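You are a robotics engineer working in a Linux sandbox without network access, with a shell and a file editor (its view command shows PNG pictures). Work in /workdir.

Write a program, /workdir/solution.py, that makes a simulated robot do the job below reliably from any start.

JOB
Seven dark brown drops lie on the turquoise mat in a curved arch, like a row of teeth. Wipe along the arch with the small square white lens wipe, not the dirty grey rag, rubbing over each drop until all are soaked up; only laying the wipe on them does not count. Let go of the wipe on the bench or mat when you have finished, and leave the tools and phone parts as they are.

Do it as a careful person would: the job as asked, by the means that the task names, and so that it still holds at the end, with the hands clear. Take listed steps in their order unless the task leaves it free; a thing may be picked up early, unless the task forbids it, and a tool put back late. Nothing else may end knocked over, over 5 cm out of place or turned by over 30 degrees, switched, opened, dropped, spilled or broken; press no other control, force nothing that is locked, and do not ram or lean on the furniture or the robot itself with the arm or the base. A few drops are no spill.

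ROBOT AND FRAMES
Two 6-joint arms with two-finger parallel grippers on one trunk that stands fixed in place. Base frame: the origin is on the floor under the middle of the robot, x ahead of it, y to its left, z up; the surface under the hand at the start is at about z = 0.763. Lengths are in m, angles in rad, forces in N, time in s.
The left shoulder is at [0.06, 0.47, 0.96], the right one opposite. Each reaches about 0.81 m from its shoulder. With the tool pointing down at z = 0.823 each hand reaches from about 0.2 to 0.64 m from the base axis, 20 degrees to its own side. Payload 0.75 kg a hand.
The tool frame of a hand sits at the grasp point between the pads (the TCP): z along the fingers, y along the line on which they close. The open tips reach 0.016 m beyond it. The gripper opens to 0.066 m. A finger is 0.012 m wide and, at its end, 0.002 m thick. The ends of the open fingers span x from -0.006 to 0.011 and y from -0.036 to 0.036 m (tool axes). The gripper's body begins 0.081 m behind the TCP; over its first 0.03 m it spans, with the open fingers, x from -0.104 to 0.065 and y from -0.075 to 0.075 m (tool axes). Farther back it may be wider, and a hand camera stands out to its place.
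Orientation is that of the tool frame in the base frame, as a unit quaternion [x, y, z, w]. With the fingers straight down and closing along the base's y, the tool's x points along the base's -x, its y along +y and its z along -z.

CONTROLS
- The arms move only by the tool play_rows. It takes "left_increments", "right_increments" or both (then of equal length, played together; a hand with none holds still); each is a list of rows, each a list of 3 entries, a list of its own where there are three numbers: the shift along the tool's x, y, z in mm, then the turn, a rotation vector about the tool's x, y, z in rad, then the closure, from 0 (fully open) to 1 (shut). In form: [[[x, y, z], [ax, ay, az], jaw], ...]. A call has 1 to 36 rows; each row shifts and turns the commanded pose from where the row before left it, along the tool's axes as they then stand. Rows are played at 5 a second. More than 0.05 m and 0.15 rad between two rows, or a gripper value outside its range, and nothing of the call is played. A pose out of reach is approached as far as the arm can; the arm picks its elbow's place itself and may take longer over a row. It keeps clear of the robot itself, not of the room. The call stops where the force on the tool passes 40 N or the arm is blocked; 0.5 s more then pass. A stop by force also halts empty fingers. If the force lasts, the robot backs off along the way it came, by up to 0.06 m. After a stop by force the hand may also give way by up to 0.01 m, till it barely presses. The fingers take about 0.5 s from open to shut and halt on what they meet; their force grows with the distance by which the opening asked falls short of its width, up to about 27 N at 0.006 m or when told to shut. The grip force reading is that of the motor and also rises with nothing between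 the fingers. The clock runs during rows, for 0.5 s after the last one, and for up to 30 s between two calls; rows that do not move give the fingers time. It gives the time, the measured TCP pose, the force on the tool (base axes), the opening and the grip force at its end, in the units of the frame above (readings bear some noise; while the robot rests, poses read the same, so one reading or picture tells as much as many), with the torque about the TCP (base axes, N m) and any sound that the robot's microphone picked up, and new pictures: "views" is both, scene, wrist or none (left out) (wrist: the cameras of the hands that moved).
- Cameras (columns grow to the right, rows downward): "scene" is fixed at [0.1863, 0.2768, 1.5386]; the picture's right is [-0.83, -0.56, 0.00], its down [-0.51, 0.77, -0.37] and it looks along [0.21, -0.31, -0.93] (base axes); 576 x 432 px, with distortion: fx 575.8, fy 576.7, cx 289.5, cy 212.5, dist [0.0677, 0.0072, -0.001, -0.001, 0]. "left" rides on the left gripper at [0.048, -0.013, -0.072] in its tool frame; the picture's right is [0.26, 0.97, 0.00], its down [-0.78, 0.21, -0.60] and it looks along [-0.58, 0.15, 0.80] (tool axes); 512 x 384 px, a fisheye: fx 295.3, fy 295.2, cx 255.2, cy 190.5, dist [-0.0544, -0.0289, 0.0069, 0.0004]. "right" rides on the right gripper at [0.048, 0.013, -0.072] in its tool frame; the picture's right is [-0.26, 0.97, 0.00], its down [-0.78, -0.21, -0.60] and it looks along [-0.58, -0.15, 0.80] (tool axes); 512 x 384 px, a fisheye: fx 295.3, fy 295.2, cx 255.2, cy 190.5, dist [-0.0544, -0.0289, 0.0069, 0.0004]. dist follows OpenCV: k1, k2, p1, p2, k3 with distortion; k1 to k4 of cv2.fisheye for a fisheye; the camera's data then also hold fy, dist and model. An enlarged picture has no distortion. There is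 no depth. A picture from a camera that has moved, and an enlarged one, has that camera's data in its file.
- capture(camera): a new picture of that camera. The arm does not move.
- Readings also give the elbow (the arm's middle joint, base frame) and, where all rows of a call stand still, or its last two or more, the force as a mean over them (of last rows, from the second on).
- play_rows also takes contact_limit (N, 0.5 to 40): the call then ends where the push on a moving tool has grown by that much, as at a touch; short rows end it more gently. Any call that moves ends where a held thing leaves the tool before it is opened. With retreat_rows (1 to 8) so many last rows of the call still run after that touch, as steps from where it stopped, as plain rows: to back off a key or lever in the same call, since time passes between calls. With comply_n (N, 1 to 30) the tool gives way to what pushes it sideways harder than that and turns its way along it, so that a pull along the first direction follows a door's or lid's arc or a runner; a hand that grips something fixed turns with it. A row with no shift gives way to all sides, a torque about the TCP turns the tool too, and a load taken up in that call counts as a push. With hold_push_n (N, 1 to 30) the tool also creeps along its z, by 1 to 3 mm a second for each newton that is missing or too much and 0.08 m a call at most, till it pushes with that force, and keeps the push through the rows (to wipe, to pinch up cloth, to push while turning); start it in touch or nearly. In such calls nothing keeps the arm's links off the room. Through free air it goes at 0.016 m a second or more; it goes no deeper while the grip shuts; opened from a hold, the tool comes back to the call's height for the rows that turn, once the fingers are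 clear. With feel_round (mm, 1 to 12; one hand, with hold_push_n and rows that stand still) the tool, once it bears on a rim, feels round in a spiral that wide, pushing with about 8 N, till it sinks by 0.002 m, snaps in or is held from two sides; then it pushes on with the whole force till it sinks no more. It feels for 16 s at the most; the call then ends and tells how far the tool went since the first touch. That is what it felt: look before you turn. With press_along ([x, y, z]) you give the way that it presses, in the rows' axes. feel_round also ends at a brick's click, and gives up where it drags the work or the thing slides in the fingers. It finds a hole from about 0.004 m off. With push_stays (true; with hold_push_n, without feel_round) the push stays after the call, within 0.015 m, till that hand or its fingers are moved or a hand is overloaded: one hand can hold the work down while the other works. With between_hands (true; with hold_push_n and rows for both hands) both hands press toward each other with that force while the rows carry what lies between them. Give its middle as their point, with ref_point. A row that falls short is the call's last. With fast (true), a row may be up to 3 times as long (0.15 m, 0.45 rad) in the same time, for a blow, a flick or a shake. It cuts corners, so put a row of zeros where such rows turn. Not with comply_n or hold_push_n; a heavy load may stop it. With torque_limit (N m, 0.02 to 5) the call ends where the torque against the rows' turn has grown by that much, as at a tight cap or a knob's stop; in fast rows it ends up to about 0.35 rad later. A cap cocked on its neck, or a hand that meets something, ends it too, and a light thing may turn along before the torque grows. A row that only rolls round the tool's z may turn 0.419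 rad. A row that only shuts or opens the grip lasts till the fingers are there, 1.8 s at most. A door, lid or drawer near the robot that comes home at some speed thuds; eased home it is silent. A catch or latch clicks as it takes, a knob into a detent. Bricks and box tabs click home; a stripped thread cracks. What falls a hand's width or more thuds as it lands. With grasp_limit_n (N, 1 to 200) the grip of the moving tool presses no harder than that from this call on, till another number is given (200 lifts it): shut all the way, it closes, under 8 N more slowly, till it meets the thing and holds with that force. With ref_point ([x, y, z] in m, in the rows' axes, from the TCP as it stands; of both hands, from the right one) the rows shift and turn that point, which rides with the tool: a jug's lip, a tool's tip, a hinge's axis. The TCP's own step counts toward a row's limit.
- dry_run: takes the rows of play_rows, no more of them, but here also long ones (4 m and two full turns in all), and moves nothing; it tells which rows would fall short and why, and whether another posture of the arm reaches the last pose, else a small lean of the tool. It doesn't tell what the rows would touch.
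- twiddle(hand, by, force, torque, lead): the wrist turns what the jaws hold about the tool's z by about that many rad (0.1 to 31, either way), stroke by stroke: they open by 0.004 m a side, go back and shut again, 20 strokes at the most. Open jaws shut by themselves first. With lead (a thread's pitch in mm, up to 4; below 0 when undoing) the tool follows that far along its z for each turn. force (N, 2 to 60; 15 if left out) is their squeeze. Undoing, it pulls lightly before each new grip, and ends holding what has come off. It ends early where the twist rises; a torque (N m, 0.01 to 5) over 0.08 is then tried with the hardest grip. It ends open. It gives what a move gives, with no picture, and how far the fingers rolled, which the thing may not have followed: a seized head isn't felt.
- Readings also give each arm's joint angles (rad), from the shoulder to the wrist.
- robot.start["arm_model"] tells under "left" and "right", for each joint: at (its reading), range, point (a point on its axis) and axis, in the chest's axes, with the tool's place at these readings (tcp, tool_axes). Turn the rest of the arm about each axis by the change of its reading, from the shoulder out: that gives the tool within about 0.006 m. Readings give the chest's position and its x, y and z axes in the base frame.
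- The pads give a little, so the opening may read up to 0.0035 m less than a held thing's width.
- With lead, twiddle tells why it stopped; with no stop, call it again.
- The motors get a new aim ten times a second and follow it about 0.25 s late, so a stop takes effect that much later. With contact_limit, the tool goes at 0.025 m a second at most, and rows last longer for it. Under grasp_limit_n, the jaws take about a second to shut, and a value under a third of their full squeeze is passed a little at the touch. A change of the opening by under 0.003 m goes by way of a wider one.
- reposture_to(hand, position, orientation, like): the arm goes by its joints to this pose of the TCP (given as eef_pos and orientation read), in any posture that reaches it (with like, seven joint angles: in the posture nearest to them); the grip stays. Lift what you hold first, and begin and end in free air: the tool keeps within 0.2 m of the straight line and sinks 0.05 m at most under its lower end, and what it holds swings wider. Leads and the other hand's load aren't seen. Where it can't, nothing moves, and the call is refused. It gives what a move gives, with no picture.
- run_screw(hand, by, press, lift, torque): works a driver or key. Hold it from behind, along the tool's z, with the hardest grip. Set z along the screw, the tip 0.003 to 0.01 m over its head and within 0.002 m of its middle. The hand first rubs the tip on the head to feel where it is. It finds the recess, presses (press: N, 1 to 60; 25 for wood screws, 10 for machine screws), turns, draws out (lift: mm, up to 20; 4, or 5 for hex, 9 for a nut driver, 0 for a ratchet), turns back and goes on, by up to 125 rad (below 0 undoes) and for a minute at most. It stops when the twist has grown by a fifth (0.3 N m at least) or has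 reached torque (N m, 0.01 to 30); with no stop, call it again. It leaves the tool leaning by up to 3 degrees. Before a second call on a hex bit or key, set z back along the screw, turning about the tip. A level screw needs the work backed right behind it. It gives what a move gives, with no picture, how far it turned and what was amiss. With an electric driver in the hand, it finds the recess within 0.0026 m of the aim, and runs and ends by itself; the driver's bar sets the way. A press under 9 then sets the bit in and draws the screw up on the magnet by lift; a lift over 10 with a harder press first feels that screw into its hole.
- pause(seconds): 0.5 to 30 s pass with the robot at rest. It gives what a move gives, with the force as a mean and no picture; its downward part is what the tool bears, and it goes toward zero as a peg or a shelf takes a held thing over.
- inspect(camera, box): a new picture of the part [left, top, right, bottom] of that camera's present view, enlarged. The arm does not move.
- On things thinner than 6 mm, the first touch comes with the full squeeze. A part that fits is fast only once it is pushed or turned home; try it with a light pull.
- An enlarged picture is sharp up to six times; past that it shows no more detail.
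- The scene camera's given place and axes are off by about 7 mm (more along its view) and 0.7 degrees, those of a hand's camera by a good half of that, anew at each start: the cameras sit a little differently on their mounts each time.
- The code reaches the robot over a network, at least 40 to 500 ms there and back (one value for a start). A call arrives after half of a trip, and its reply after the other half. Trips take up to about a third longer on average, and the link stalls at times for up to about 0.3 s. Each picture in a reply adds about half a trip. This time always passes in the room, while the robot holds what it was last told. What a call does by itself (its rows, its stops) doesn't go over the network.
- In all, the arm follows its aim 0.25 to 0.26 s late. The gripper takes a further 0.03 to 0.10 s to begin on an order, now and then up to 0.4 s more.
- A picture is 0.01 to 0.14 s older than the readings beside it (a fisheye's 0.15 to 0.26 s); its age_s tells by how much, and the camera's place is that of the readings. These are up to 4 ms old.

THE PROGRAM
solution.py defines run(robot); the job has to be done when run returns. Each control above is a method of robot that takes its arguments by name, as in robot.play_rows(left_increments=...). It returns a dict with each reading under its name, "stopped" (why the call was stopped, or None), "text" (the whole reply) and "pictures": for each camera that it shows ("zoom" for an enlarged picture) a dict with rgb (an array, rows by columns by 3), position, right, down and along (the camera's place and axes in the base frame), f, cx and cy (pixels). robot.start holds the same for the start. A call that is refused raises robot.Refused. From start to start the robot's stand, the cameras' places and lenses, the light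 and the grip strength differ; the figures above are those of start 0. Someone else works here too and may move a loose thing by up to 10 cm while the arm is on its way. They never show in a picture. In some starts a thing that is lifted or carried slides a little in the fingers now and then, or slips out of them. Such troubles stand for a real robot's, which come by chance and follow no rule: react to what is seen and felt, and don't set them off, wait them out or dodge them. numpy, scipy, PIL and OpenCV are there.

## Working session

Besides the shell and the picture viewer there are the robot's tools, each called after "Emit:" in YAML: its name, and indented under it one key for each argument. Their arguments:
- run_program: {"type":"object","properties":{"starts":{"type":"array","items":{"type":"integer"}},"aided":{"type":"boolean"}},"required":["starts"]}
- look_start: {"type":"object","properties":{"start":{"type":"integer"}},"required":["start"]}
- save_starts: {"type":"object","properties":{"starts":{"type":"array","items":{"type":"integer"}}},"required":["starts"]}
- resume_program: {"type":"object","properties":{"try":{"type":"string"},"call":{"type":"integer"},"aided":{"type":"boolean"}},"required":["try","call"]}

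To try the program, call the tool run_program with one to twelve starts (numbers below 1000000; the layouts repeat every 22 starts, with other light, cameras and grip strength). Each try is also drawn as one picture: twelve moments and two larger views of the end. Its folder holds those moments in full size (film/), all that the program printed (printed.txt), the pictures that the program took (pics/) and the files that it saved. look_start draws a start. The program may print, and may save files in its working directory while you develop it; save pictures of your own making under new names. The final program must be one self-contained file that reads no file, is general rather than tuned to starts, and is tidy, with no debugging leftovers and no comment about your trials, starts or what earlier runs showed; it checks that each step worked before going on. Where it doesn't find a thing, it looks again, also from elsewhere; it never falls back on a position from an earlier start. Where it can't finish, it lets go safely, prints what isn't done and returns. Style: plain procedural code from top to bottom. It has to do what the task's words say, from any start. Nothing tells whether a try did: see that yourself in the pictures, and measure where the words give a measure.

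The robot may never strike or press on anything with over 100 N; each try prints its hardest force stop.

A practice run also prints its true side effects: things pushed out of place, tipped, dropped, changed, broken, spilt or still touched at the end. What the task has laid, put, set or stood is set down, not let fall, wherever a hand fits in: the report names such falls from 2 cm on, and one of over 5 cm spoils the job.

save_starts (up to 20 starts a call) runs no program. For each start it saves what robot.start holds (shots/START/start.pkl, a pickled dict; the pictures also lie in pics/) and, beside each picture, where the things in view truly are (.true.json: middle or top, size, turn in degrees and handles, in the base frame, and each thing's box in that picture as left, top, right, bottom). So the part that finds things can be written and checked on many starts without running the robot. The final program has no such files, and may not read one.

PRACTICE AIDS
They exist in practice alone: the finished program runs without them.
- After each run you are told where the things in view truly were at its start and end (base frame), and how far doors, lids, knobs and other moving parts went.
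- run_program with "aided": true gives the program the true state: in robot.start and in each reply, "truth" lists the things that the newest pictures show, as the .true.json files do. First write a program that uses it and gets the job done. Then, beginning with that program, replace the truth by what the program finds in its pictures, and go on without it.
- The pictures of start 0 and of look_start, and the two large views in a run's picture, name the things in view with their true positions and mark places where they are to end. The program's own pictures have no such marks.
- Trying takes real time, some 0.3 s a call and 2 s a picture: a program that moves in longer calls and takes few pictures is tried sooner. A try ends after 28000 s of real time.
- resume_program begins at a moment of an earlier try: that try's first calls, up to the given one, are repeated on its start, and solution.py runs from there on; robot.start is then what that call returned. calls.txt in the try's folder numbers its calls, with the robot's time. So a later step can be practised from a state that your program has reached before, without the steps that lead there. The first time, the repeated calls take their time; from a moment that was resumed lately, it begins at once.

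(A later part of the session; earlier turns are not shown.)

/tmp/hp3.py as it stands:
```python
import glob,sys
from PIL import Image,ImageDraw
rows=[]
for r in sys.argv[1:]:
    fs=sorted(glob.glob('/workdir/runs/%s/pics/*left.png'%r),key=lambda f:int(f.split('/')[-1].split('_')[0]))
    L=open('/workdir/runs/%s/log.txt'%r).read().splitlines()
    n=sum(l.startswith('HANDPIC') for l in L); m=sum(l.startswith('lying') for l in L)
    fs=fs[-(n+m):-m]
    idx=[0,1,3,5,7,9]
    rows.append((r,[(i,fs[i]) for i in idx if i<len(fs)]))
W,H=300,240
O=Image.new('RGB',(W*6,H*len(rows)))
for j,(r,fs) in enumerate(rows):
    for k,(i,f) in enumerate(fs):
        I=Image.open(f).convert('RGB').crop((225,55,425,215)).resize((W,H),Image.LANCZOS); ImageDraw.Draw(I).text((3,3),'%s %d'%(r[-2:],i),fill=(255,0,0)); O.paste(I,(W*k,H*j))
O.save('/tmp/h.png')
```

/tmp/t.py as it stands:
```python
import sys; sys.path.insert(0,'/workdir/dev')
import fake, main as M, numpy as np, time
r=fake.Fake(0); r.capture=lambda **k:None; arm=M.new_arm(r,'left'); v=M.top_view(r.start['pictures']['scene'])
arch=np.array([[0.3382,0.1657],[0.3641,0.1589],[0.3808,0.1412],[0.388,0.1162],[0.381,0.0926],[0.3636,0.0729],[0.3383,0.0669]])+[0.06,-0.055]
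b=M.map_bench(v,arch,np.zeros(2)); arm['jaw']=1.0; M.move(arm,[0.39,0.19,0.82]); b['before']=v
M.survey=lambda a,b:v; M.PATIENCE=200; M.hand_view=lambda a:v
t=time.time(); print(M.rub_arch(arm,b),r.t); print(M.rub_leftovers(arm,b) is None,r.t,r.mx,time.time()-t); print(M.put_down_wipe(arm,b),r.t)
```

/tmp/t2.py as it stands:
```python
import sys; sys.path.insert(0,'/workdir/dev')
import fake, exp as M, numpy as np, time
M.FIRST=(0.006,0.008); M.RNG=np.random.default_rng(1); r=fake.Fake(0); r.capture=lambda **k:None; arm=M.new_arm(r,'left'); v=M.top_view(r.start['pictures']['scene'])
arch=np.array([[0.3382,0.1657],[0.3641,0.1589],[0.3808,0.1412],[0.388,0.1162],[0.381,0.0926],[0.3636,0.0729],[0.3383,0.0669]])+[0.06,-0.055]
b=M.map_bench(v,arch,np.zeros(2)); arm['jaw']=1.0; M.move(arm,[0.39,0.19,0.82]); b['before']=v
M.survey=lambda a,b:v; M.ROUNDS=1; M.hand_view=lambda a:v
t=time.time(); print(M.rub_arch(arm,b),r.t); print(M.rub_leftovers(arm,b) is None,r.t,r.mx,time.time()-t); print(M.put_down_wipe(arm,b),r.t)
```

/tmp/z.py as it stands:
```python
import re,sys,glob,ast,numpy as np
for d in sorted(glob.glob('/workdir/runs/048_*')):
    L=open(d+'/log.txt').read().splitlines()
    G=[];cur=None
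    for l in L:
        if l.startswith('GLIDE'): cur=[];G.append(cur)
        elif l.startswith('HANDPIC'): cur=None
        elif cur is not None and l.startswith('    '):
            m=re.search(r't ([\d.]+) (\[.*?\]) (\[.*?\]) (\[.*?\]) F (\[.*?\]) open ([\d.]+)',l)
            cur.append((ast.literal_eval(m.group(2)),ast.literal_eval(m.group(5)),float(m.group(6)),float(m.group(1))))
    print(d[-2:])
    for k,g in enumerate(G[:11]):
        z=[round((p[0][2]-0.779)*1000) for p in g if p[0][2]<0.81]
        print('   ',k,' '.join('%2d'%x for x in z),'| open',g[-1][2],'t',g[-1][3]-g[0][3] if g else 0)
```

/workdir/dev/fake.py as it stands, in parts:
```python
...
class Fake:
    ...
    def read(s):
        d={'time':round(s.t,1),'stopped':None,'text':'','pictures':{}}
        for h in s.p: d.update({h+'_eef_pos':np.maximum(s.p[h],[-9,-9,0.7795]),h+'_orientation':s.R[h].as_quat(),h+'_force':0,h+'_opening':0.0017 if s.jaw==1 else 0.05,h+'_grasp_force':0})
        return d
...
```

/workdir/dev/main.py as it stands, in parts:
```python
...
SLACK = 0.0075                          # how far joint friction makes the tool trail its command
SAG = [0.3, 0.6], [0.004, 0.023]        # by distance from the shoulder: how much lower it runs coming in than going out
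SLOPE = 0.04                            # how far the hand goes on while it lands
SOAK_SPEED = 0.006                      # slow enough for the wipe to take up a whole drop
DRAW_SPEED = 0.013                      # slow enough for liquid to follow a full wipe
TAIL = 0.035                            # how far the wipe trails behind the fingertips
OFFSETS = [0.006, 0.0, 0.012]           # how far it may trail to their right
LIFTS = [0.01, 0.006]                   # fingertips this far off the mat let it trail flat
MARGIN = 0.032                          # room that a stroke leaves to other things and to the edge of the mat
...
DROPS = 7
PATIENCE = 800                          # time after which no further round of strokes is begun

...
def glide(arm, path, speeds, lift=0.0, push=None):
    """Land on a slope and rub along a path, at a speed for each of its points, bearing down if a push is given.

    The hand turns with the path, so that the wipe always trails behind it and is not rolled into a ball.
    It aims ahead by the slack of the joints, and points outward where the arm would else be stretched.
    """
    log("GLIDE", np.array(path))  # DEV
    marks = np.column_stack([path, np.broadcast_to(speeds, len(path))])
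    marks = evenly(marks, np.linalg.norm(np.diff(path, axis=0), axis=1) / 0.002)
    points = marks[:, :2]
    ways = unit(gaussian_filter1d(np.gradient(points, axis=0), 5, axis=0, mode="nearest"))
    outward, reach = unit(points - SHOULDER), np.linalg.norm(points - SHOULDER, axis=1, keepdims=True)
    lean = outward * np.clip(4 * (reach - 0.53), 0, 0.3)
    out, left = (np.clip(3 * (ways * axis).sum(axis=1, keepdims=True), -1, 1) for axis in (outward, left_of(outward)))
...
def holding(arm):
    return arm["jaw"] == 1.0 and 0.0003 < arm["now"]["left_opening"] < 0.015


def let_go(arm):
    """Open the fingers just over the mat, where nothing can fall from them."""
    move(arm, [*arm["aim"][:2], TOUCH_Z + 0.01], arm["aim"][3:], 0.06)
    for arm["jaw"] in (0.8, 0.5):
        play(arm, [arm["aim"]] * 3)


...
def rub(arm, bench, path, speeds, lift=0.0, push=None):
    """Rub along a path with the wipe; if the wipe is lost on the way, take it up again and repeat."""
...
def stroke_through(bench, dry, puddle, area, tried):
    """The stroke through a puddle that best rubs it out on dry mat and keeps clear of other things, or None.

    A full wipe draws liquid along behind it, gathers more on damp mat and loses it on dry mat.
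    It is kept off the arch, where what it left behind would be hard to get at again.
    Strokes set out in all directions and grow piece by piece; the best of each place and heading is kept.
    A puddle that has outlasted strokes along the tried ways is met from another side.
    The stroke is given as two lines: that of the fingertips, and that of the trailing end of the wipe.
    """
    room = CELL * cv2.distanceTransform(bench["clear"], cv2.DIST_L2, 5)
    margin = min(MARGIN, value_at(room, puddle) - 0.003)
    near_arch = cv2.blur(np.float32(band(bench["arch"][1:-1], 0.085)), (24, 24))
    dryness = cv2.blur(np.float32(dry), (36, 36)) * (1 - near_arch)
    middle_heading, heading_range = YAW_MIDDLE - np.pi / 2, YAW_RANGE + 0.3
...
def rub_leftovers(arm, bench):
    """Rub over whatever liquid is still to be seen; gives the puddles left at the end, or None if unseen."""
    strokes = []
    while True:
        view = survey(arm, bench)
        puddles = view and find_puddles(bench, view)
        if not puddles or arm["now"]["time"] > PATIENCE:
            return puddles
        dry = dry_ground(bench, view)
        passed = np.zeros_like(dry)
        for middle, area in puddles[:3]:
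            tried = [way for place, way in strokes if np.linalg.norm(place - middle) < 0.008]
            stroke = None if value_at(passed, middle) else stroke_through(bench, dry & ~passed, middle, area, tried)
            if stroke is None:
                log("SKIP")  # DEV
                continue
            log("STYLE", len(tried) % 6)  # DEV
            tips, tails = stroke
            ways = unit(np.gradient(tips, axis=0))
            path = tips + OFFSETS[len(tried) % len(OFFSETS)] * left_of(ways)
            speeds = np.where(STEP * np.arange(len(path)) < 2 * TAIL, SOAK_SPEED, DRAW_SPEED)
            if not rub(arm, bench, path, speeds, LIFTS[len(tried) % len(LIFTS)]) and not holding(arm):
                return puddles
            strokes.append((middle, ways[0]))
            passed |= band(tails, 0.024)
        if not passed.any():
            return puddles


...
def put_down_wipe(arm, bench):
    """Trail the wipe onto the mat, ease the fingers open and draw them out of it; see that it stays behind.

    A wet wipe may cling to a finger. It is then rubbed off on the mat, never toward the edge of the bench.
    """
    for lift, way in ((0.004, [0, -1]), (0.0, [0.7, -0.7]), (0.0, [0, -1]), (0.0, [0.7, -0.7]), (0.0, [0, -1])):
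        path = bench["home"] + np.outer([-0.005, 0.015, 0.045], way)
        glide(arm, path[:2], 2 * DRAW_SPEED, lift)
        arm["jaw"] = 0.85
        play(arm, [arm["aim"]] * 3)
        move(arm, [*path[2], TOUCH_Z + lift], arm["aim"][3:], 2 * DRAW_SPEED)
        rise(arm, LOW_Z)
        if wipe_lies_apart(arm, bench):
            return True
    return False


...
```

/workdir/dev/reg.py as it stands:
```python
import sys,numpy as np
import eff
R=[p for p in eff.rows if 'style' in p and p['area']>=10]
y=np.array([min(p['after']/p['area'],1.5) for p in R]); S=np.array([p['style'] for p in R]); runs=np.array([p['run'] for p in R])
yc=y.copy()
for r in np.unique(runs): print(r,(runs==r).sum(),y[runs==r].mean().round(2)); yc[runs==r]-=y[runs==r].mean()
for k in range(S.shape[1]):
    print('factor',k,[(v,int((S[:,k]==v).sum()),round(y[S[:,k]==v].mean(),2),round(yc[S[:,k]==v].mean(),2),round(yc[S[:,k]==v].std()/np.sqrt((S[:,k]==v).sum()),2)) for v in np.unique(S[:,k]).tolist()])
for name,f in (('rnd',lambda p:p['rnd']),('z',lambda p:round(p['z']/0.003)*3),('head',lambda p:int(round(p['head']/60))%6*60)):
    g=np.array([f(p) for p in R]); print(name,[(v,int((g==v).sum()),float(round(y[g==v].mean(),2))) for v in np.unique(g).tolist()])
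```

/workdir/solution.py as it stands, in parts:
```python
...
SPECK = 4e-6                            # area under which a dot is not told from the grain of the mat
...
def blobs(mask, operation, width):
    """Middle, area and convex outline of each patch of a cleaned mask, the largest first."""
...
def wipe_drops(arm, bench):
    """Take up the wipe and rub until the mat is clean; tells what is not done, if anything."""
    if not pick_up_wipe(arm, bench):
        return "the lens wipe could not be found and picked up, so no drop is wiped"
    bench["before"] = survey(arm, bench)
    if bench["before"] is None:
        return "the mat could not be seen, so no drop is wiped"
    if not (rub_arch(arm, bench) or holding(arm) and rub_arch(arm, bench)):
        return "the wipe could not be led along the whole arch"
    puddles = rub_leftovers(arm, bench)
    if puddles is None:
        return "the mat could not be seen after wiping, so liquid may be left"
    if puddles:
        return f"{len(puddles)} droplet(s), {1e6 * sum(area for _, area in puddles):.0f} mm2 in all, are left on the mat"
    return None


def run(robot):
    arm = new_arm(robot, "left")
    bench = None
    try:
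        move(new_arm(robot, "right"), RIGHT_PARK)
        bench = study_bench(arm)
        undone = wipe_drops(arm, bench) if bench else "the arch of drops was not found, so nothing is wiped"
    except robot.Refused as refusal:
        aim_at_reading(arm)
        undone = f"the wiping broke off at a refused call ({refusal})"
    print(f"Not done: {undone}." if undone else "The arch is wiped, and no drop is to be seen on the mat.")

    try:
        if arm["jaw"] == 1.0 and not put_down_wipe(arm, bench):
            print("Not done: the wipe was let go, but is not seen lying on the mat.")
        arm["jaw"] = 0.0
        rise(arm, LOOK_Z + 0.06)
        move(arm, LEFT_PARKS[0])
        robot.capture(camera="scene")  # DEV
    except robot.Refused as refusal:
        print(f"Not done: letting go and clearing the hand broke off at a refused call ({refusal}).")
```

View /tmp/o.png

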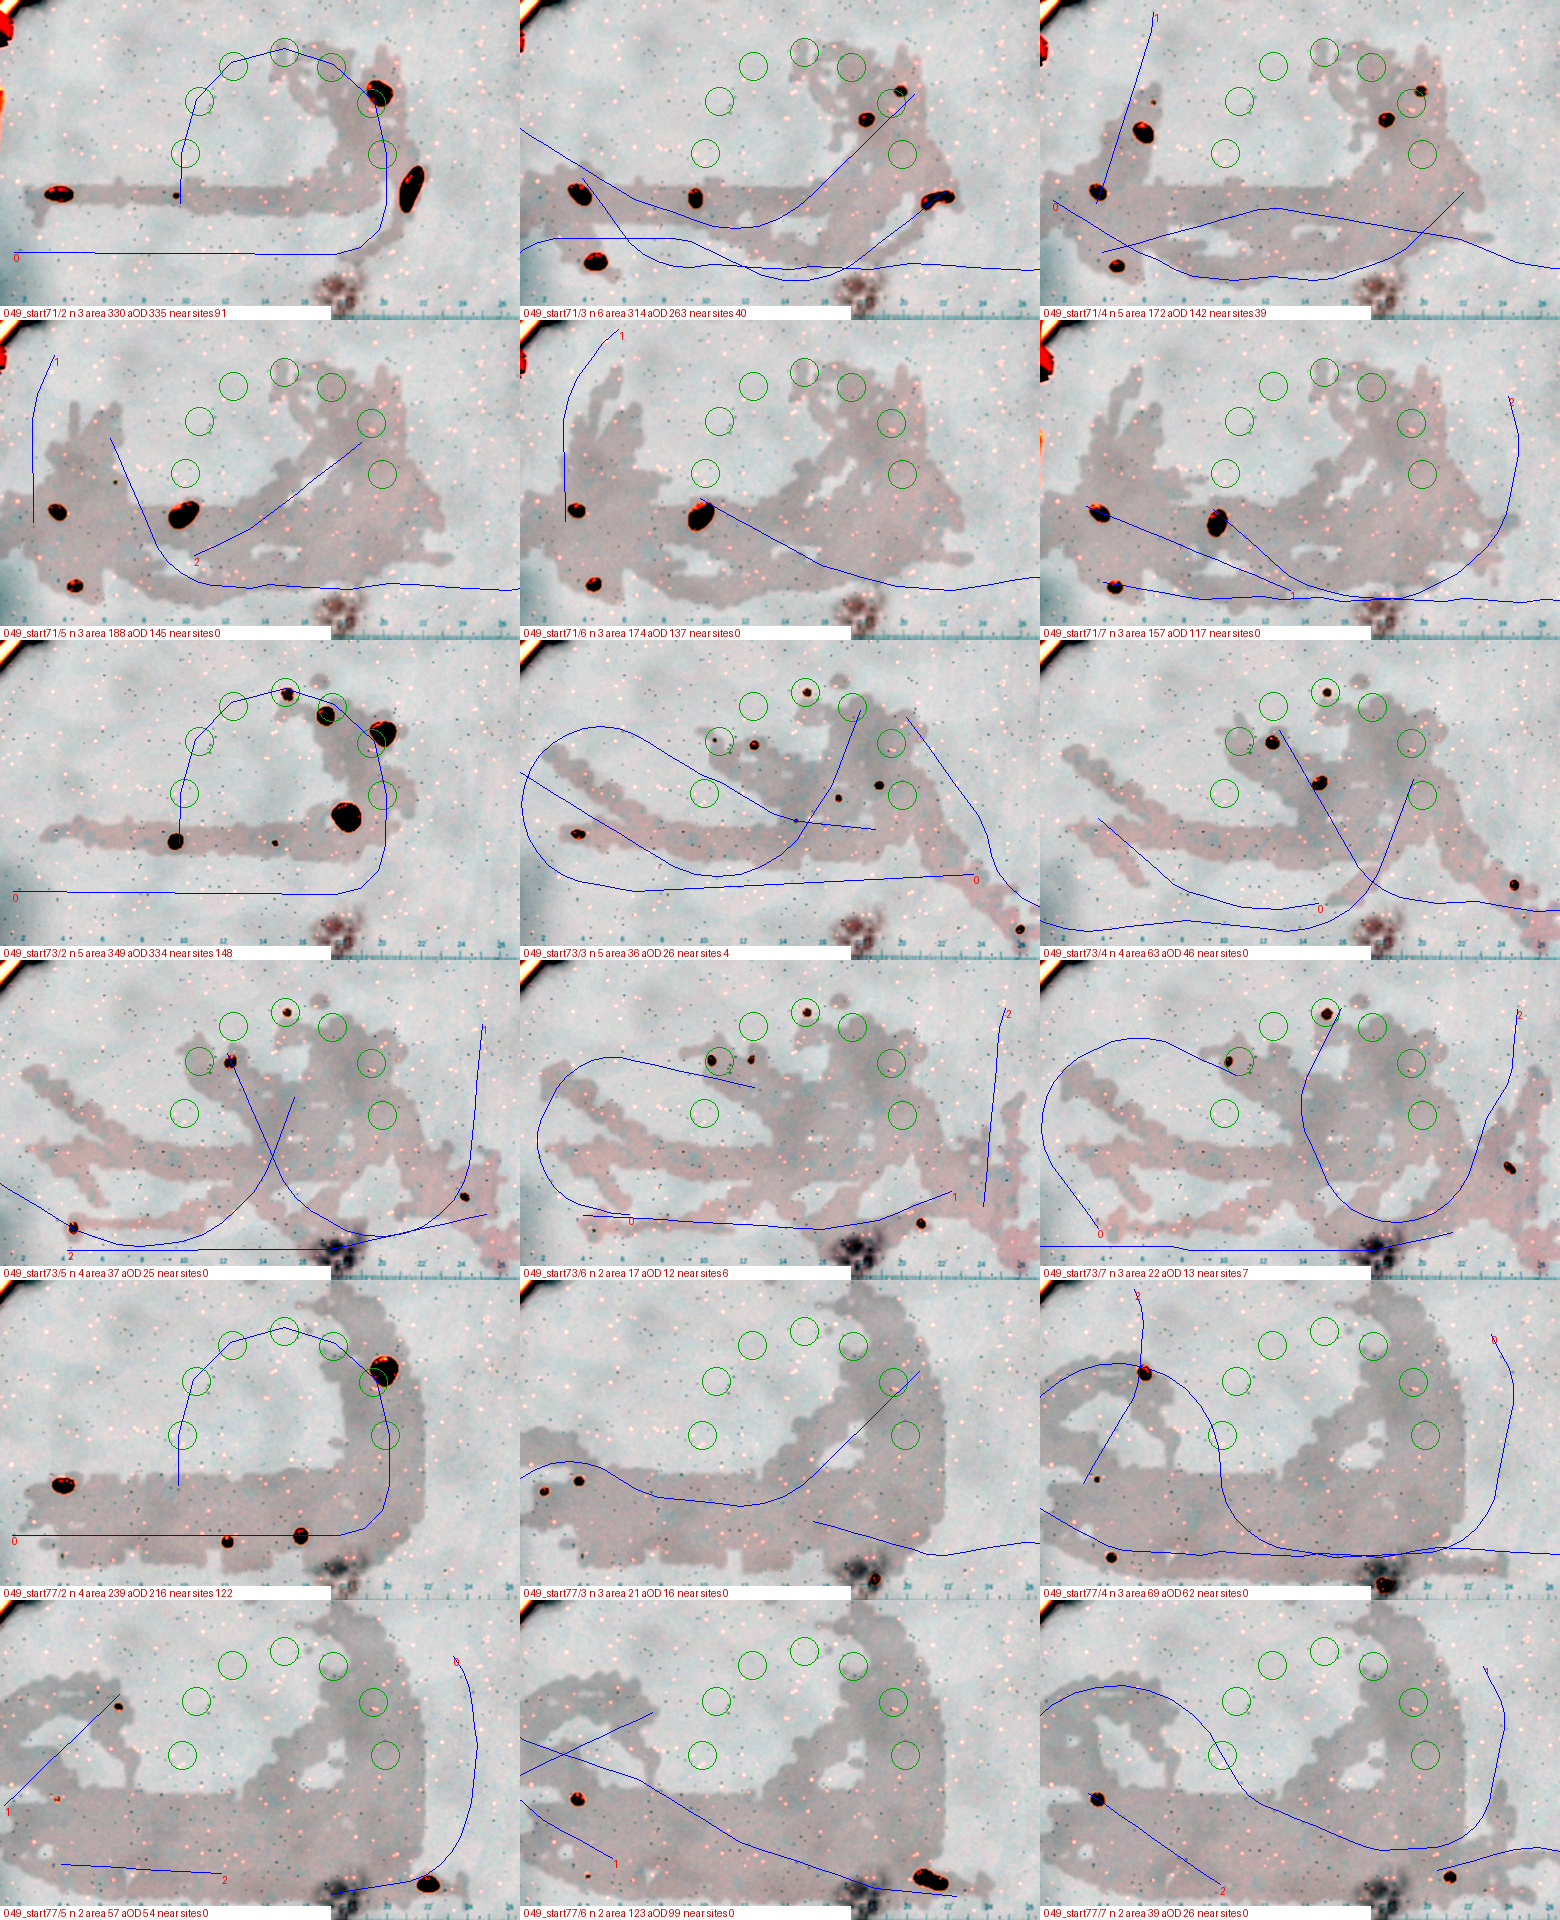

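```bash
cd /workdir/dev; sed -i 's/idx=\[0,1,3,5,7,9\]/idx=[0,2,5,10,15,18]/' /tmp/hp3.py; python3 /tmp/hp3.py 049_start71 049_start73 049_start77 049_start76; sed 's/048_\*/049_start7[13]/; s/G\[:11\]/G[:16]/' /tmp/z.py > /tmp/z4.py; python3 /tmp/z4.py | cut -d'|' -f1; grep -h -E "^PINCH" ../runs/049_*/log.txt | tr '\n' ';'; python3 reg.py 049
```

```text
71
    0  1  1  1  1  1  0  0  0  0  0  0  0 
    1  8  8  9 11 10 10  9 10 
    2  5  7  9 11 10 10  9  8 
    3 12 11  7 12 10  9  9  9  9 
    4  2  2  3  5  6  6  6  4 
    5  4  6  6  6 
    6  7  9  9  8  9  9  9  8 
    7 13 12  9 13  8  9  9  8  9 
    8  9 12 11  9 
    9  8  8  8 10 
    10  8  9 11  9 10  9 
    11  6  8  6  6 
    12  9  8  5  4  6  5  5 
    13 10 12 11  9 
    14  7  9  6  5  6  5  6  6  6 
    15 10 11 10  9  8 10 
73
    0  1  1  1  1  0  0  0  1  1  1  1  1 
    1 10  9  9 11  9 12 10  9 10 10  9  9  9  8 
    2 12 10  7  6 10  9 
    3  7  7  8  9  9 10 10  9  9 
    4  9  6 11 10  9 
    5 10  9  4  7 10  8  9 
    6  3  5  7 10  9 11 10 10 
    7  4  5  7  9 10  9  8 
    8  3  2  2  3  4  4  5  7  6 
    9  2  4  6 10 10 11 10 
    10 14  8  9 10 10 11  9 
    11  7  8  8  9  8  9 
    12  2  2  3  7 
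    13 10  9  9 10 10  9  8 
    14  5  7  8 11 10 11  9 
    15  7  7  8  7  9  9 10 10 10 
PINCH 0 True 0.0015 33.0;PINCH 0 True 0.0015 20.0;PINCH 0 False 0.0001 25.9;PINCH -0.05 False 0.0 23.9;PINCH 0.05 True 0.0018 30.8;PINCH 0 True 0.0017 24.6;PINCH 0 True 0.0042 5.1;PINCH 0 False 0.0001 15.7;PINCH -0.05 True 0.0015 20.9;PINCH 0 False 0.0 19.1;PINCH -0.05 False 0.0001 18.9;PINCH 0.05 True 0.0017 24.1;PINCH 0 True 0.0016 17.3;049_start70 13 0.01
049_start71 23 0.74
049_start72 13 0.26
049_start73 17 0.34
049_start74 10 0.15
049_start75 8 0.0
049_start76 15 0.23
049_start77 20 0.28
factor 0 [(0.0, 72, np.float64(0.16), np.float64(-0.09), np.float64(0.03)), (1.0, 25, np.float64(0.49), np.float64(0.16), np.float64(0.1)), (2.0, 13, np.float64(0.4), np.float64(0.05), np.float64(0.11)), (3.0, 5, np.float64(0.76), np.float64(0.21), np.float64(0.14)), (4.0, 3, np.float64(1.22), np.float64(0.48), np.float64(0.1)), (5.0, 1, np.float64(0.27), np.float64(-0.47), np.float64(0.0))]
rnd [(1, 22, 0.23), (2, 22, 0.19), (3, 21, 0.2), (4, 15, 0.23), (5, 12, 0.48), (6, 13, 0.37), (7, 6, 0.73), (8, 5, 0.64), (9, 2, 0.57), (10, 1, 0.97)]
z [(780, 1, 0.0), (783, 16, 0.34), (786, 28, 0.54), (789, 69, 0.22), (792, 5, 0.22)]
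head [(0, 18, 0.38), (60, 13, 0.12), (120, 26, 0.25), (180, 10, 0.24), (240, 33, 0.52), (300, 19, 0.12)]
```

View /tmp/h.png

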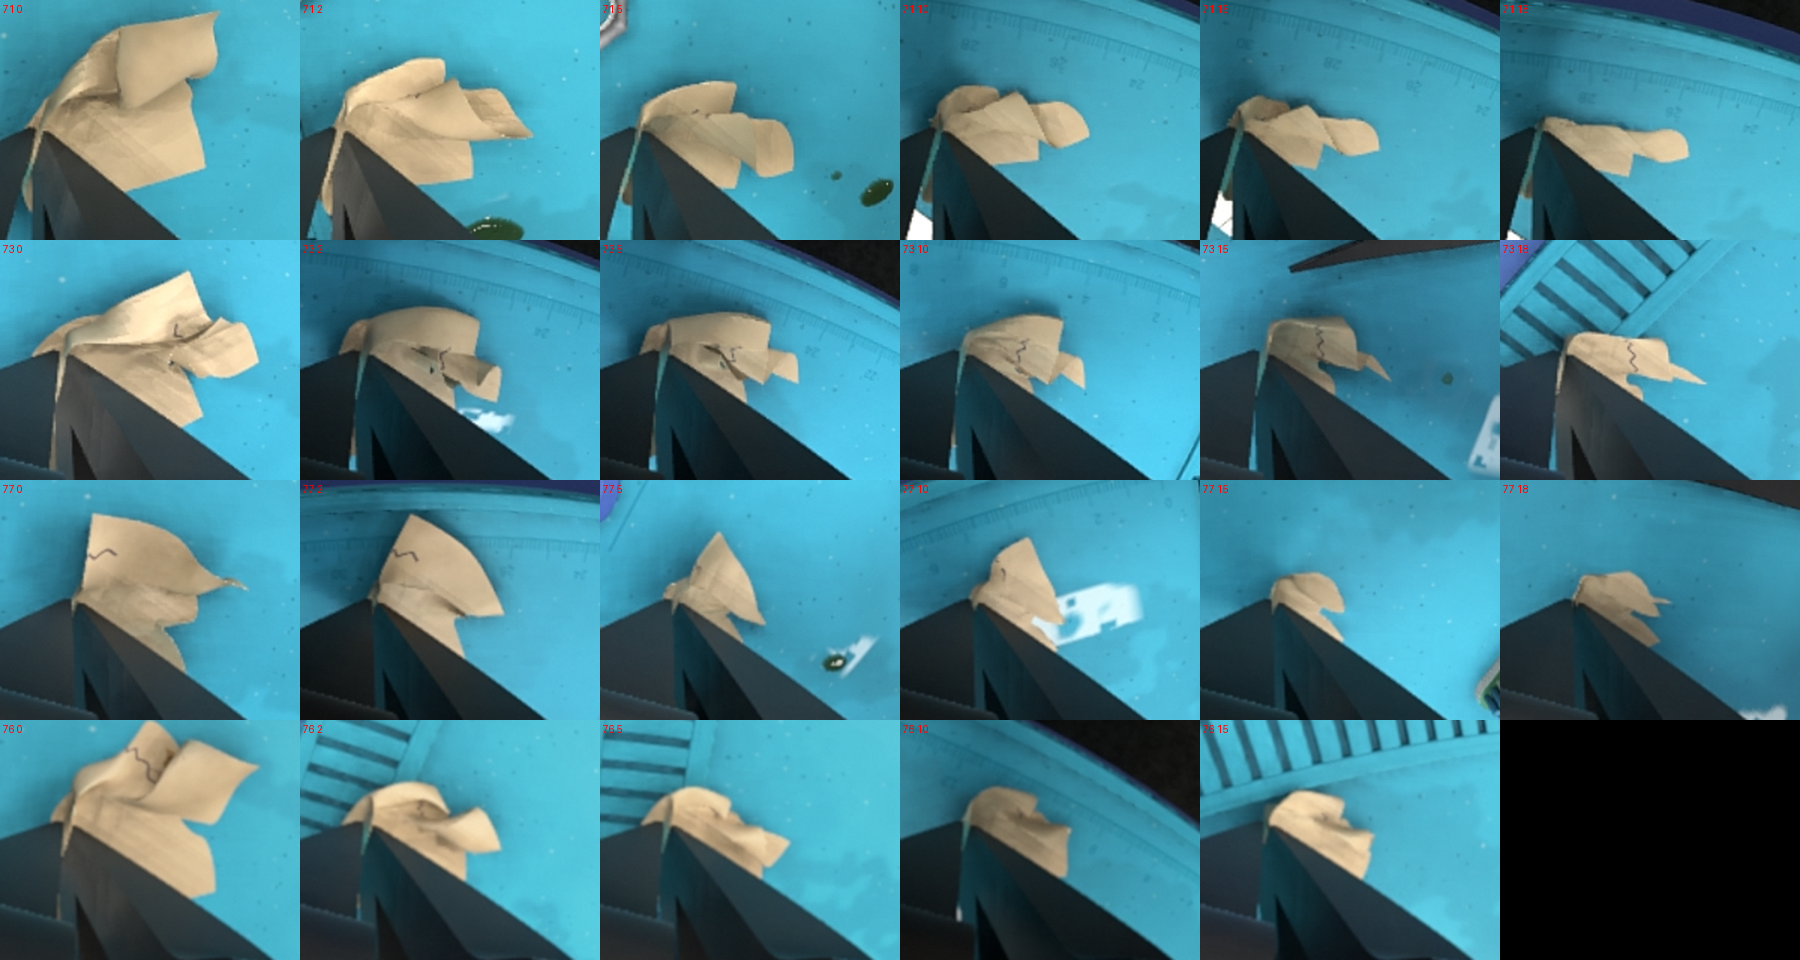

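```bash
cd /workdir/dev; cp main.py main_v12.py; python3 - <<'E'
s=open('main.py').read()
def rep(a,b):
    global s
    assert s.count(a)==1,a
    s=s.replace(a,b)
rep("OFFSETS = [0.006, 0.0, 0.012]           #","OFFSETS = [0.006, 0.001, 0.012]         #")
rep("LIFTS = [0.01, 0.006]                   #","LIFTS = [0.011, 0.017]                  #")
rep("PATIENCE = 800 ","PATIENCE = 900 ")
rep('''SAG = [0.3, 0.6], [0.004, 0.023]        # by distance from the shoulder: how much lower it runs coming in than going out
''','''SAG = [0.3, 0.6], [0.004, 0.023]        # by reach: how much lower the tool runs coming in than going out
''')
rep('''TAIL = 0.035 ''','''EASE_SPEED = 0.026                      # at which the wipe is laid down
TAIL = 0.035 ''')
rep("glide(arm, path[:2], 2 * DRAW_SPEED, lift)","glide(arm, path[:2], EASE_SPEED, lift)")
rep('arm["aim"][3:], 2 * DRAW_SPEED)','arm["aim"][3:], EASE_SPEED)')
rep('''    for arm["jaw"] in (0.8, 0.5):
''','''    for jaw in (0.8, 0.5):
        arm["jaw"] = jaw
''')
rep("    It is kept off the arch, where what it left behind would be hard to get at again.\n","    So it leaves the arch, which is to end clean, by the shortest way.\n")
rep('''    It aims ahead by the slack of the joints, and points outward where the arm would else be stretched.
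''','''    It allows for the slack and sag of the joints, and points outward where the arm would else be stretched.
''')
rep('''            if not rub(arm, bench, path, speeds, LIFTS[len(tried) % len(LIFTS)]) and not holding(arm):
''','''            lift = LIFTS[len(tried) % len(LIFTS)]
            if not rub(arm, bench, path, speeds, lift) and not holding(arm):
''')
open('main.py','w').write(s)
t=''.join(l for l in s.splitlines(True) if '# DEV' not in l)
open('final.py','w').write(t)
E
cp final.py ../solution.py; awk 'length>120{print FILENAME": "FNR": "length}' final.py; grep -n -i -E "log\(|DEV|open\(" final.py; python3 -m pyflakes final.py 2>/dev/null; sed 's/import fake, main as M/import fake, final as M/' /tmp/t.py > /tmp/t2.py; python3 /tmp/t2.py; python3 - <<'E'
import ast,builtins
src=open('/workdir/solution.py').read(); t=ast.parse(src)
top={n.id for s in t.body if isinstance(s,ast.Assign) for x in s.targets for n in ast.walk(x) if isinstance(n,ast.Name)}|{s.name for s in t.body if isinstance(s,ast.FunctionDef)}|{(a.asname or a.name) for s in t.body if isinstance(s,(ast.Import,ast.ImportFrom)) for a in s.names}
used=set()
for f in t.body:
    loc={n.id for n in ast.walk(f) if isinstance(n,ast.Name) and isinstance(n.ctx,ast.Store)}|{n.arg for n in ast.walk(f) if isinstance(n,ast.arg)}|{n.name for n in ast.walk(f) if isinstance(n,ast.ExceptHandler)}
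    for n in ast.walk(f):
        if isinstance(n,ast.Name) and isinstance(n.ctx,ast.Load):
            used.add(n.id)
            if n.id not in loc|top and not hasattr(builtins,n.id): print('undefined',n.id,n.lineno)
print('unused',top-used)
E
sed -n '1,40p;255,480p' final.py
```

```text
final.py: 570: 121
True 69.2
False 310.00000000000017 0.135403856006025 0.5754373073577881
True 322.8000000000002
unused {'run'}
"""Wipe the arch of drops off the repair mat with the white lens wipe (left hand)."""
import cv2
import numpy as np
from scipy.ndimage import gaussian_filter1d
from scipy.spatial.transform import Rotation

MAT_Z = 0.763
TOUCH_Z = MAT_Z + 0.016                 # TCP height with the fingertips on the mat
LOW_Z = TOUCH_Z + 0.035                 # TCP height from which the hand comes down on the mat
HOP_Z = TOUCH_Z + 0.055                 # TCP height at which the wipe hangs clear of the mat
LOOK_Z = TOUCH_Z + 0.09                 # TCP height from which the hand camera sees the whole wipe
DOWN = np.diag([-1.0, 1.0, -1.0])       # fingers down, closing along the base's y
SHOULDER = np.array([0.06, 0.47])
REACH = 0.59                            # of the fingertips on the mat, from the shoulder
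YAW_MIDDLE, YAW_RANGE = -0.8, 2.7       # how far the wrist can turn the hand about the vertical
RIGHT_PARK = [0.19, -0.18, 1.05]
LEFT_PARKS = [[0.36, 0.42, 1.0], [0.22, 0.3, 1.05], [0.42, 0.5, 1.05]]
SLACK = 0.0075                          # how far joint friction makes the tool trail its command
SAG = [0.3, 0.6], [0.004, 0.023]        # by reach: how much lower the tool runs coming in than going out
SLOPE = 0.04                            # how far the hand goes on while it lands
SOAK_SPEED = 0.006                      # slow enough for the wipe to take up a whole drop
DRAW_SPEED = 0.013                      # slow enough for liquid to follow a full wipe
EASE_SPEED = 0.026                      # at which the wipe is laid down
TAIL = 0.035                            # how far the wipe trails behind the fingertips
OFFSETS = [0.006, 0.001, 0.012]         # how far it may trail to their right
LIFTS = [0.011, 0.017]                  # fingertips this far off the mat let it trail flat
MARGIN = 0.032                          # room that a stroke leaves to other things and to the edge of the mat
STEP = 0.01                             # strokes are planned in pieces of this length
SPECK = 4e-6                            # area under which a dot is not told from the grain of the mat
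DROPS = 7
PATIENCE = 900                          # time after which no further round of strokes is begun

CELL = 0.0005                           # maps of the bench: columns run along x, rows along y
ORIGIN = np.array([0.15, -0.2])
GRID = ORIGIN + CELL * np.dstack(np.meshgrid(np.arange(1000), np.arange(1400)))


# ---------------------------------------------------------------- seeing

def cells(points):

def way_of(headings):
    return np.stack([np.cos(headings), np.sin(headings)], -1)


def left_of(ways):
    return ways[..., ::-1] * [-1, 1]


def yaw_along(ways):
    """Yaws at which the flat of the fingers faces these ways, in the turn that the wrist reaches best."""
    yaws = np.unwrap(np.arctan2(ways[:, 1], ways[:, 0])) + np.pi / 2
    return yaws - 2 * np.pi * np.round(((yaws.min() + yaws.max()) / 2 - YAW_MIDDLE) / (2 * np.pi))


def glide(arm, path, speeds, lift=0.0, push=None):
    """Land on a slope and rub along a path, at a speed for each of its points, bearing down if a push is given.

    The hand turns with the path, so that the wipe always trails behind it and is not rolled into a ball.
    It allows for the slack and sag of the joints, and points outward where the arm would else be stretched.
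    """
    marks = np.column_stack([path, np.broadcast_to(speeds, len(path))])
    marks = evenly(marks, np.linalg.norm(np.diff(path, axis=0), axis=1) / 0.002)
    points = marks[:, :2]
    ways = unit(gaussian_filter1d(np.gradient(points, axis=0), 5, axis=0, mode="nearest"))
    outward, reach = unit(points - SHOULDER), np.linalg.norm(points - SHOULDER, axis=1, keepdims=True)
    lean = outward * np.clip(4 * (reach - 0.53), 0, 0.3)
    out, left = (np.clip(3 * (ways * axis).sum(axis=1, keepdims=True), -1, 1) for axis in (outward, left_of(outward)))
    aims = points - (TOUCH_Z - MAT_Z) * lean + SLACK * (out * outward + left * left_of(outward))
    yaws = np.clip(yaw_along(ways), YAW_MIDDLE - YAW_RANGE, YAW_MIDDLE + YAW_RANGE)
    coming_in = (1 - out) / 2
    coming_in[0] = np.clip(-2 * ways[0] @ outward[0] - 0.7, 0, 1)
    heights = TOUCH_Z + lift - 0.0025 + coming_in * np.interp(reach, *SAG)
    heights[0] -= 0.0025
    poses = np.column_stack([aims, heights, lean[:, 1], -lean[:, 0], yaws])

    if not (rise(arm, HOP_Z) and move(arm, [*aims[0] - SLOPE * ways[0], HOP_Z], poses[0, 3:])
            and follow(arm, poses[0], 0.015)):
        return False
    side = left_of(ways[0])
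    poses[:, :2] += side * np.clip((aims[0] - SLACK * ways[0] - tcp(arm)[:2]) @ side, -0.01, 0.01)
    for part in np.array_split(np.arange(1, len(poses)), len(poses) // 20 + 1):
        if not follow(arm, poses[part], marks[part, 2] / 5, push):
            return False
        poses[:, 2] += 0.6 * np.clip(TOUCH_Z + lift - tcp(arm)[2], -0.005, 0.005)
    return np.linalg.norm(tcp(arm)[:2] - points[-1]) < 0.025


def holding(arm):
    return arm["jaw"] == 1.0 and 0.0003 < arm["now"]["left_opening"] < 0.015


def let_go(arm):
    """Open the fingers just over the mat, where nothing can fall from them."""
    move(arm, [*arm["aim"][:2], TOUCH_Z + 0.01], arm["aim"][3:], 0.06)
    for jaw in (0.8, 0.5):
        arm["jaw"] = jaw
        play(arm, [arm["aim"]] * 3)


# ---------------------------------------------------------------- the steps of the job

def study_bench(arm):
    """Find the arch, the wipe and the clear ground, in the frame in which the arm reads its own place."""
    robot = arm["robot"]
    arch = np.zeros((0, 2))
    for park in LEFT_PARKS:
        move(arm, park)
        picture = robot.capture(camera="scene")["pictures"]["scene"]
        rough = find_drops(top_view(picture))
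        if len(rough):
            arch = max(arch, rough, find_drops(scene_view(robot, around=rough.mean(axis=0))), key=len)
        if len(arch) >= DROPS:
            break
    if len(arch) < 4:
        return None

    # The hand camera, low over the drops, tells by how much the scene camera is off.
    for back, height in ((0.005, LOW_Z), (0.03, LOW_Z + 0.02), (-0.02, LOW_Z + 0.04)):
        above = arch.mean(axis=0) - [back, 0]
        move(arm, [*above, LOOK_Z + 0.04])
        move(arm, [*above, height], speed=0.1)
        seen = find_drops(hand_view(arm))
        pairs = (seen[:, None] - arch).reshape(-1, 2)
        agree = np.linalg.norm(pairs[:, None] - pairs, axis=2) < 0.007
        if len(pairs) and agree.sum(axis=1).max() >= 4:
            break
    else:
        return None
    shift = np.median(pairs[agree[np.argmax(agree.sum(axis=1))]], axis=0)
    return map_bench(top_view(picture, shift), arch + shift, shift)


def map_bench(view, arch, shift):
    clear = cv2.morphologyEx(view["mat"].astype(np.uint8), cv2.MORPH_CLOSE, disc(0.003)) | band(arch, 0.03)
    bench = {"arch": arch, "shift": shift, "clear": clear, "rubbed": band(arch, 0.06),
             "home": arch[0] + [0, 0.065]}
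    bench["wipe"] = find_wipe(view, bench)
    patches = cv2.connectedComponents(cv2.morphologyEx(clear, cv2.MORPH_OPEN, disc(0.025)))[1]
    bench["clear"] = np.uint8(patches == value_at(patches, arch[len(arch) // 2]))
    return bench


def hover_over_wipe(arm, bench):
    """Bring the hand over the wipe and see that it is there; look for it afresh where it is not."""
    for park in [None] + LEFT_PARKS:
        if park is not None:
            rise(arm, LOOK_Z + 0.06)
            move(arm, park)
            bench["wipe"] = find_wipe(scene_view(arm["robot"], bench["shift"]), bench)
        for _ in range(3):
            if bench["wipe"] is None:
                break
            move(arm, [*bench["wipe"] + [0.005, 0], LOOK_Z])
            seen = find_wipe(hand_view(arm), bench)
            if seen is not None and np.linalg.norm(seen - bench["wipe"]) < 0.016:
                return True
            bench["wipe"] = seen
    return False


def pick_up_wipe(arm, bench):
    """Pinch up a fold of the wipe. Both fingertips must bear on it, so each new try leans the hand anew."""
    if arm["jaw"] == 1.0:
        move(arm, [*bench["wipe"], HOP_Z])
        let_go(arm)
    for tries, lean in enumerate((0, -0.05, 0.05, -0.09, 0.09, -0.025, 0.025, 0)):
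        arm["jaw"] = 0.0
        rise(arm, LOOK_Z)
        if not hover_over_wipe(arm, bench):
            return False
        arm["jaw"], yaw = 0.3, bench["pinch yaw"]
        if touch_down(arm, bench["wipe"] + [0.004, -0.004], (lean * np.cos(yaw), lean * np.sin(yaw), yaw)):
            arm["jaw"] = 1.0
            play(arm, [arm["aim"]] * 3)
            if arm["now"]["left_opening"] > 0.0012 or tries > 3:
                rise(arm, HOP_Z)
                if holding(arm):
                    return True
            let_go(arm)
    return False


def rub(arm, bench, path, speeds, lift=0.0, push=None):
    """Rub along a path with the wipe; if the wipe is lost on the way, take it up again and repeat."""
    bench["rubbed"] |= band(path, 0.08)
    for _ in range(4):
        if not (holding(arm) or pick_up_wipe(arm, bench)):
            return False
        done = glide(arm, path, speeds, lift, push)
        bench["wipe"] = tcp(arm)[:2]
        rise(arm, HOP_Z)
        if done or holding(arm):
            return done and (holding(arm) or pick_up_wipe(arm, bench))
    return False


def rub_arch(arm, bench):
    """Rub slowly over the drops from the left end of the arch to its right, and back along a lane before it."""
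    arch = bench["arch"]
    across = unit(arch[0] - arch[-1])
    inward = left_of(across)
    line = arch + 0.002 * unit(arch - (arch[0] + arch[-1]) / 2)
    turn = np.radians([0, 30, 60, 90])[:, None]
    bend = line[-1] + 0.025 * ((1 + np.sin(turn)) * inward + (1 - np.cos(turn)) * across)
    path = np.array([line[0] + 0.025 * inward, *line, *bend, arch[0] + 0.05 * inward + 0.085 * across])
    return rub(arm, bench, path, np.where(np.arange(len(path)) <= len(arch), SOAK_SPEED, DRAW_SPEED), push=2)


def survey(arm, bench):
    """Hold the wipe aside and look at the mat; None if the arm hides it from every place."""
    rise(arm, HOP_Z)
    aside = [*bench["home"] + [-0.01, 0.055], LOOK_Z - 0.015]
    for place, roll in [(aside, -0.7)] + [(park, 0) for park in LEFT_PARKS]:
        move(arm, place, (roll, 0, 0))
        view = scene_view(arm["robot"], bench["shift"], bench["arch"].mean(axis=0) + [-0.03, 0.025])
        hidden = cv2.morphologyEx(np.uint8(view["dark"]), cv2.MORPH_OPEN, disc(0.008)) & band(bench["arch"], 0.05)
        if hidden.sum() * CELL ** 2 < 2e-4:
            return view
    return None


def find_puddles(bench, view):
    """Middle and area of the liquid that is left where the wipe has been, the largest puddle first."""
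    hand = cv2.morphologyEx(np.uint8(view["dark"] | view["tan"]), cv2.MORPH_OPEN, disc(0.003))
    ground = bench["rubbed"] & cv2.erode(bench["clear"] & ~hand, disc(0.012))
    found = [(middle, area) for middle, area, _ in blobs(view["traces"] & ground, cv2.MORPH_CLOSE, 0.002)
             if area > SPECK]
    return found


def dry_ground(bench, view):
    """Map of the mat that has kept its shade; where it is damp it is a few percent darker, or it shines."""
    before, now = (cv2.GaussianBlur(v["shade"], (0, 0), 3) + 0.01 for v in (bench["before"], view))
    change = now / before
    change /= np.percentile(change[view["mat"] & bench["before"]["mat"]], 65)
    return np.uint8(np.abs(change - 1) < 0.03)


def stroke_through(bench, dry, puddle, area, tried):
    """The stroke through a puddle that best rubs it out on dry mat and keeps clear of other things, or None.

    A full wipe draws liquid along behind it, gathers more on damp mat and loses it on dry mat.
    So it leaves the arch, which is to end clean, by the shortest way.
    Strokes set out in all directions and grow piece by piece; the best of each place and heading is kept.
    A puddle that has outlasted strokes along the tried ways is met from another side.
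    The stroke is given as two lines: that of the fingertips, and that of the trailing end of the wipe.
    """
    room = CELL * cv2.distanceTransform(bench["clear"], cv2.DIST_L2, 5)
    margin = min(MARGIN, value_at(room, puddle) - 0.003)
    near_arch = cv2.blur(np.float32(band(bench["arch"][1:-1], 0.085)), (24, 24))
    dryness = cv2.blur(np.float32(dry), (36, 36)) * (1 - near_arch)
    middle_heading, heading_range = YAW_MIDDLE - np.pi / 2, YAW_RANGE + 0.3

    headings = middle_heading + np.arange(-heading_range, heading_range, 0.11)
    along = np.arange(-TAIL, TAIL, STEP)
    lines = puddle + along[:, None] * way_of(headings)[:, None]
    free = (value_at(room, lines) > np.minimum(margin, np.interp(along, [-TAIL, 0], [0.012, MARGIN]))).all(axis=1)
    tips, headings = lines[free][:, along > -STEP], headings[free]
    tails = tips - TAIL * way_of(headings)[:, None]
    loads = np.full(len(tips), 1e6 * area + 30)
    costs = 8 * np.maximum(way_of(headings) @ np.reshape(tried, (-1, 2)).T, 0).sum(axis=1)

    best_cost, best = np.inf, None
    for pieces in range(45):
        tips, tails, headings, loads, costs = (np.repeat(x, 3, axis=0) for x in (tips, tails, headings, loads, costs))
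```

```bash
cd /workdir/dev; python3 - <<'E'
s=open('final.py').read()
def rep(a,b):
    global s
    assert s.count(a)==1,a
    s=s.replace(a,b)
rep('''    found = [(middle, area) for middle, area, _ in blobs(view["traces"] & ground, cv2.MORPH_CLOSE, 0.002)
             if area > SPECK]
    return found
''','''    return [(middle, area) for middle, area, _ in blobs(view["traces"] & ground, cv2.MORPH_CLOSE, 0.002)
            if area > SPECK]
''')
rep('''        return f"{len(puddles)} droplet(s), {1e6 * sum(area for _, area in puddles):.0f} mm2 in all, are left on the mat"
''','''        area = 1e6 * sum(area for _, area in puddles)
        return f"{len(puddles)} droplet(s), {area:.0f} mm2 in all, are left on the mat"
''')
rep('"The arch is wiped, and no drop is to be seen on the mat."','"The arch is wiped; no drop is to be seen, though the mat may be damp."')
open('final.py','w').write(s)
E
cp final.py ../solution.py; awk 'length>120{print FILENAME": "FNR": "length}' final.py; python3 /tmp/t2.py; sed -n '478,600p' ../solution.py
```

```text
True 69.2
False 310.00000000000017 0.135403856006025 0.5418918132781982
True 322.8000000000002
    for pieces in range(45):
        tips, tails, headings, loads, costs = (np.repeat(x, 3, axis=0) for x in (tips, tails, headings, loads, costs))
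        turns = np.resize([0, 0.22, -0.22], len(tips))
        headings += turns
        tip = tips[:, -1] + STEP * way_of(headings)
        tail = tip + TAIL * unit(tails[:, -1] - tip)
        tips, tails = np.hstack([tips, tip[:, None]]), np.hstack([tails, tail[:, None]])
        loads = np.maximum(loads + 2 - 8.5 * value_at(dryness, tail), 0)
        costs += 0.2 + 3 * np.abs(turns) + 8 * value_at(near_arch, tail)
        free = ((np.minimum(value_at(room, tip), value_at(room, tail)) > min(MARGIN, margin + 0.001 * pieces))
                & (np.linalg.norm(tip - SHOULDER, axis=1) < REACH) & (abs(headings - middle_heading) < heading_range))
        if not free.any():
            break
        order = np.flatnonzero(free)[np.argsort((loads + costs)[free])]
        places = np.rint(np.column_stack([tip / 0.008, headings / 0.22])[order]) @ [1, 1e3, 1e6]
        keep = order[np.sort(np.unique(places, return_index=True)[1])]
        tips, tails, headings, loads, costs = (x[keep] for x in (tips, tails, headings, loads, costs))
        totals = costs + loads * (1 + 2 * value_at(near_arch, tails[:, -1]))
        if pieces >= 3 and totals.min() < best_cost:
            best_cost, best = totals.min(), (tips[totals.argmin()], tails[totals.argmin()])
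    return best


def rub_leftovers(arm, bench):
    """Rub over whatever liquid is still to be seen; gives the puddles left at the end, or None if unseen."""
    strokes = []
    while True:
        view = survey(arm, bench)
        puddles = view and find_puddles(bench, view)
        if not puddles or arm["now"]["time"] > PATIENCE:
            return puddles
        dry = dry_ground(bench, view)
        passed = np.zeros_like(dry)
        for middle, area in puddles[:3]:
            tried = [way for place, way in strokes if np.linalg.norm(place - middle) < 0.008]
            stroke = None if value_at(passed, middle) else stroke_through(bench, dry & ~passed, middle, area, tried)
            if stroke is None:
                continue
            tips, tails = stroke
            ways = unit(np.gradient(tips, axis=0))
            path = tips + OFFSETS[len(tried) % len(OFFSETS)] * left_of(ways)
            speeds = np.where(STEP * np.arange(len(path)) < 2 * TAIL, SOAK_SPEED, DRAW_SPEED)
            lift = LIFTS[len(tried) % len(LIFTS)]
            if not rub(arm, bench, path, speeds, lift) and not holding(arm):
                return puddles
            strokes.append((middle, ways[0]))
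            passed |= band(tails, 0.024)
        if not passed.any():
            return puddles


def wipe_lies_apart(arm, bench):
    """Look from just over the mat whether the wipe lies there, and not at the fingertips."""
    for aside, height in (([0.03, 0.01], LOW_Z + 0.01), ([0.015, -0.015], LOW_Z + 0.025)):
        move(arm, [*bench["home"] + aside, height], speed=0.075)
        seen = find_wipe(hand_view(arm), bench)
        if seen is not None:
            return seen[0] < tcp(arm)[0] - 0.012
    return False


def put_down_wipe(arm, bench):
    """Trail the wipe onto the mat, ease the fingers open and draw them out of it; see that it stays behind.

    A wet wipe may cling to a finger. It is then rubbed off on the mat, never toward the edge of the bench.
    """
    for lift, way in ((0.004, [0, -1]), (0.0, [0.7, -0.7]), (0.0, [0, -1]), (0.0, [0.7, -0.7]), (0.0, [0, -1])):
        path = bench["home"] + np.outer([-0.005, 0.015, 0.045], way)
        glide(arm, path[:2], EASE_SPEED, lift)
        arm["jaw"] = 0.85
        play(arm, [arm["aim"]] * 3)
        move(arm, [*path[2], TOUCH_Z + lift], arm["aim"][3:], EASE_SPEED)
        rise(arm, LOW_Z)
        if wipe_lies_apart(arm, bench):
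            return True
    return False


def wipe_drops(arm, bench):
    """Take up the wipe and rub until the mat is clean; tells what is not done, if anything."""
    if not pick_up_wipe(arm, bench):
        return "the lens wipe could not be found and picked up, so no drop is wiped"
    bench["before"] = survey(arm, bench)
    if bench["before"] is None:
        return "the mat could not be seen, so no drop is wiped"
    if not (rub_arch(arm, bench) or holding(arm) and rub_arch(arm, bench)):
        return "the wipe could not be led along the whole arch"
    puddles = rub_leftovers(arm, bench)
    if puddles is None:
        return "the mat could not be seen after wiping, so liquid may be left"
    if puddles:
        area = 1e6 * sum(area for _, area in puddles)
        return f"{len(puddles)} droplet(s), {area:.0f} mm2 in all, are left on the mat"
    return None


def run(robot):
    arm = new_arm(robot, "left")
    bench = None
    try:
        move(new_arm(robot, "right"), RIGHT_PARK)
        bench = study_bench(arm)
        undone = wipe_drops(arm, bench) if bench else "the arch of drops was not found, so nothing is wiped"
    except robot.Refused as refusal:
        aim_at_reading(arm)
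        undone = f"the wiping broke off at a refused call ({refusal})"
    print(f"Not done: {undone}." if undone else "The arch is wiped; no drop is to be seen, though the mat may be damp.")

    try:
        if arm["jaw"] == 1.0 and not put_down_wipe(arm, bench):
            print("Not done: the wipe was let go, but is not seen lying on the mat.")
        arm["jaw"] = 0.0
        rise(arm, LOOK_Z + 0.06)
        move(arm, LEFT_PARKS[0])
    except robot.Refused as refusal:
        print(f"Not done: letting go and clearing the hand broke off at a refused call ({refusal}).")
```

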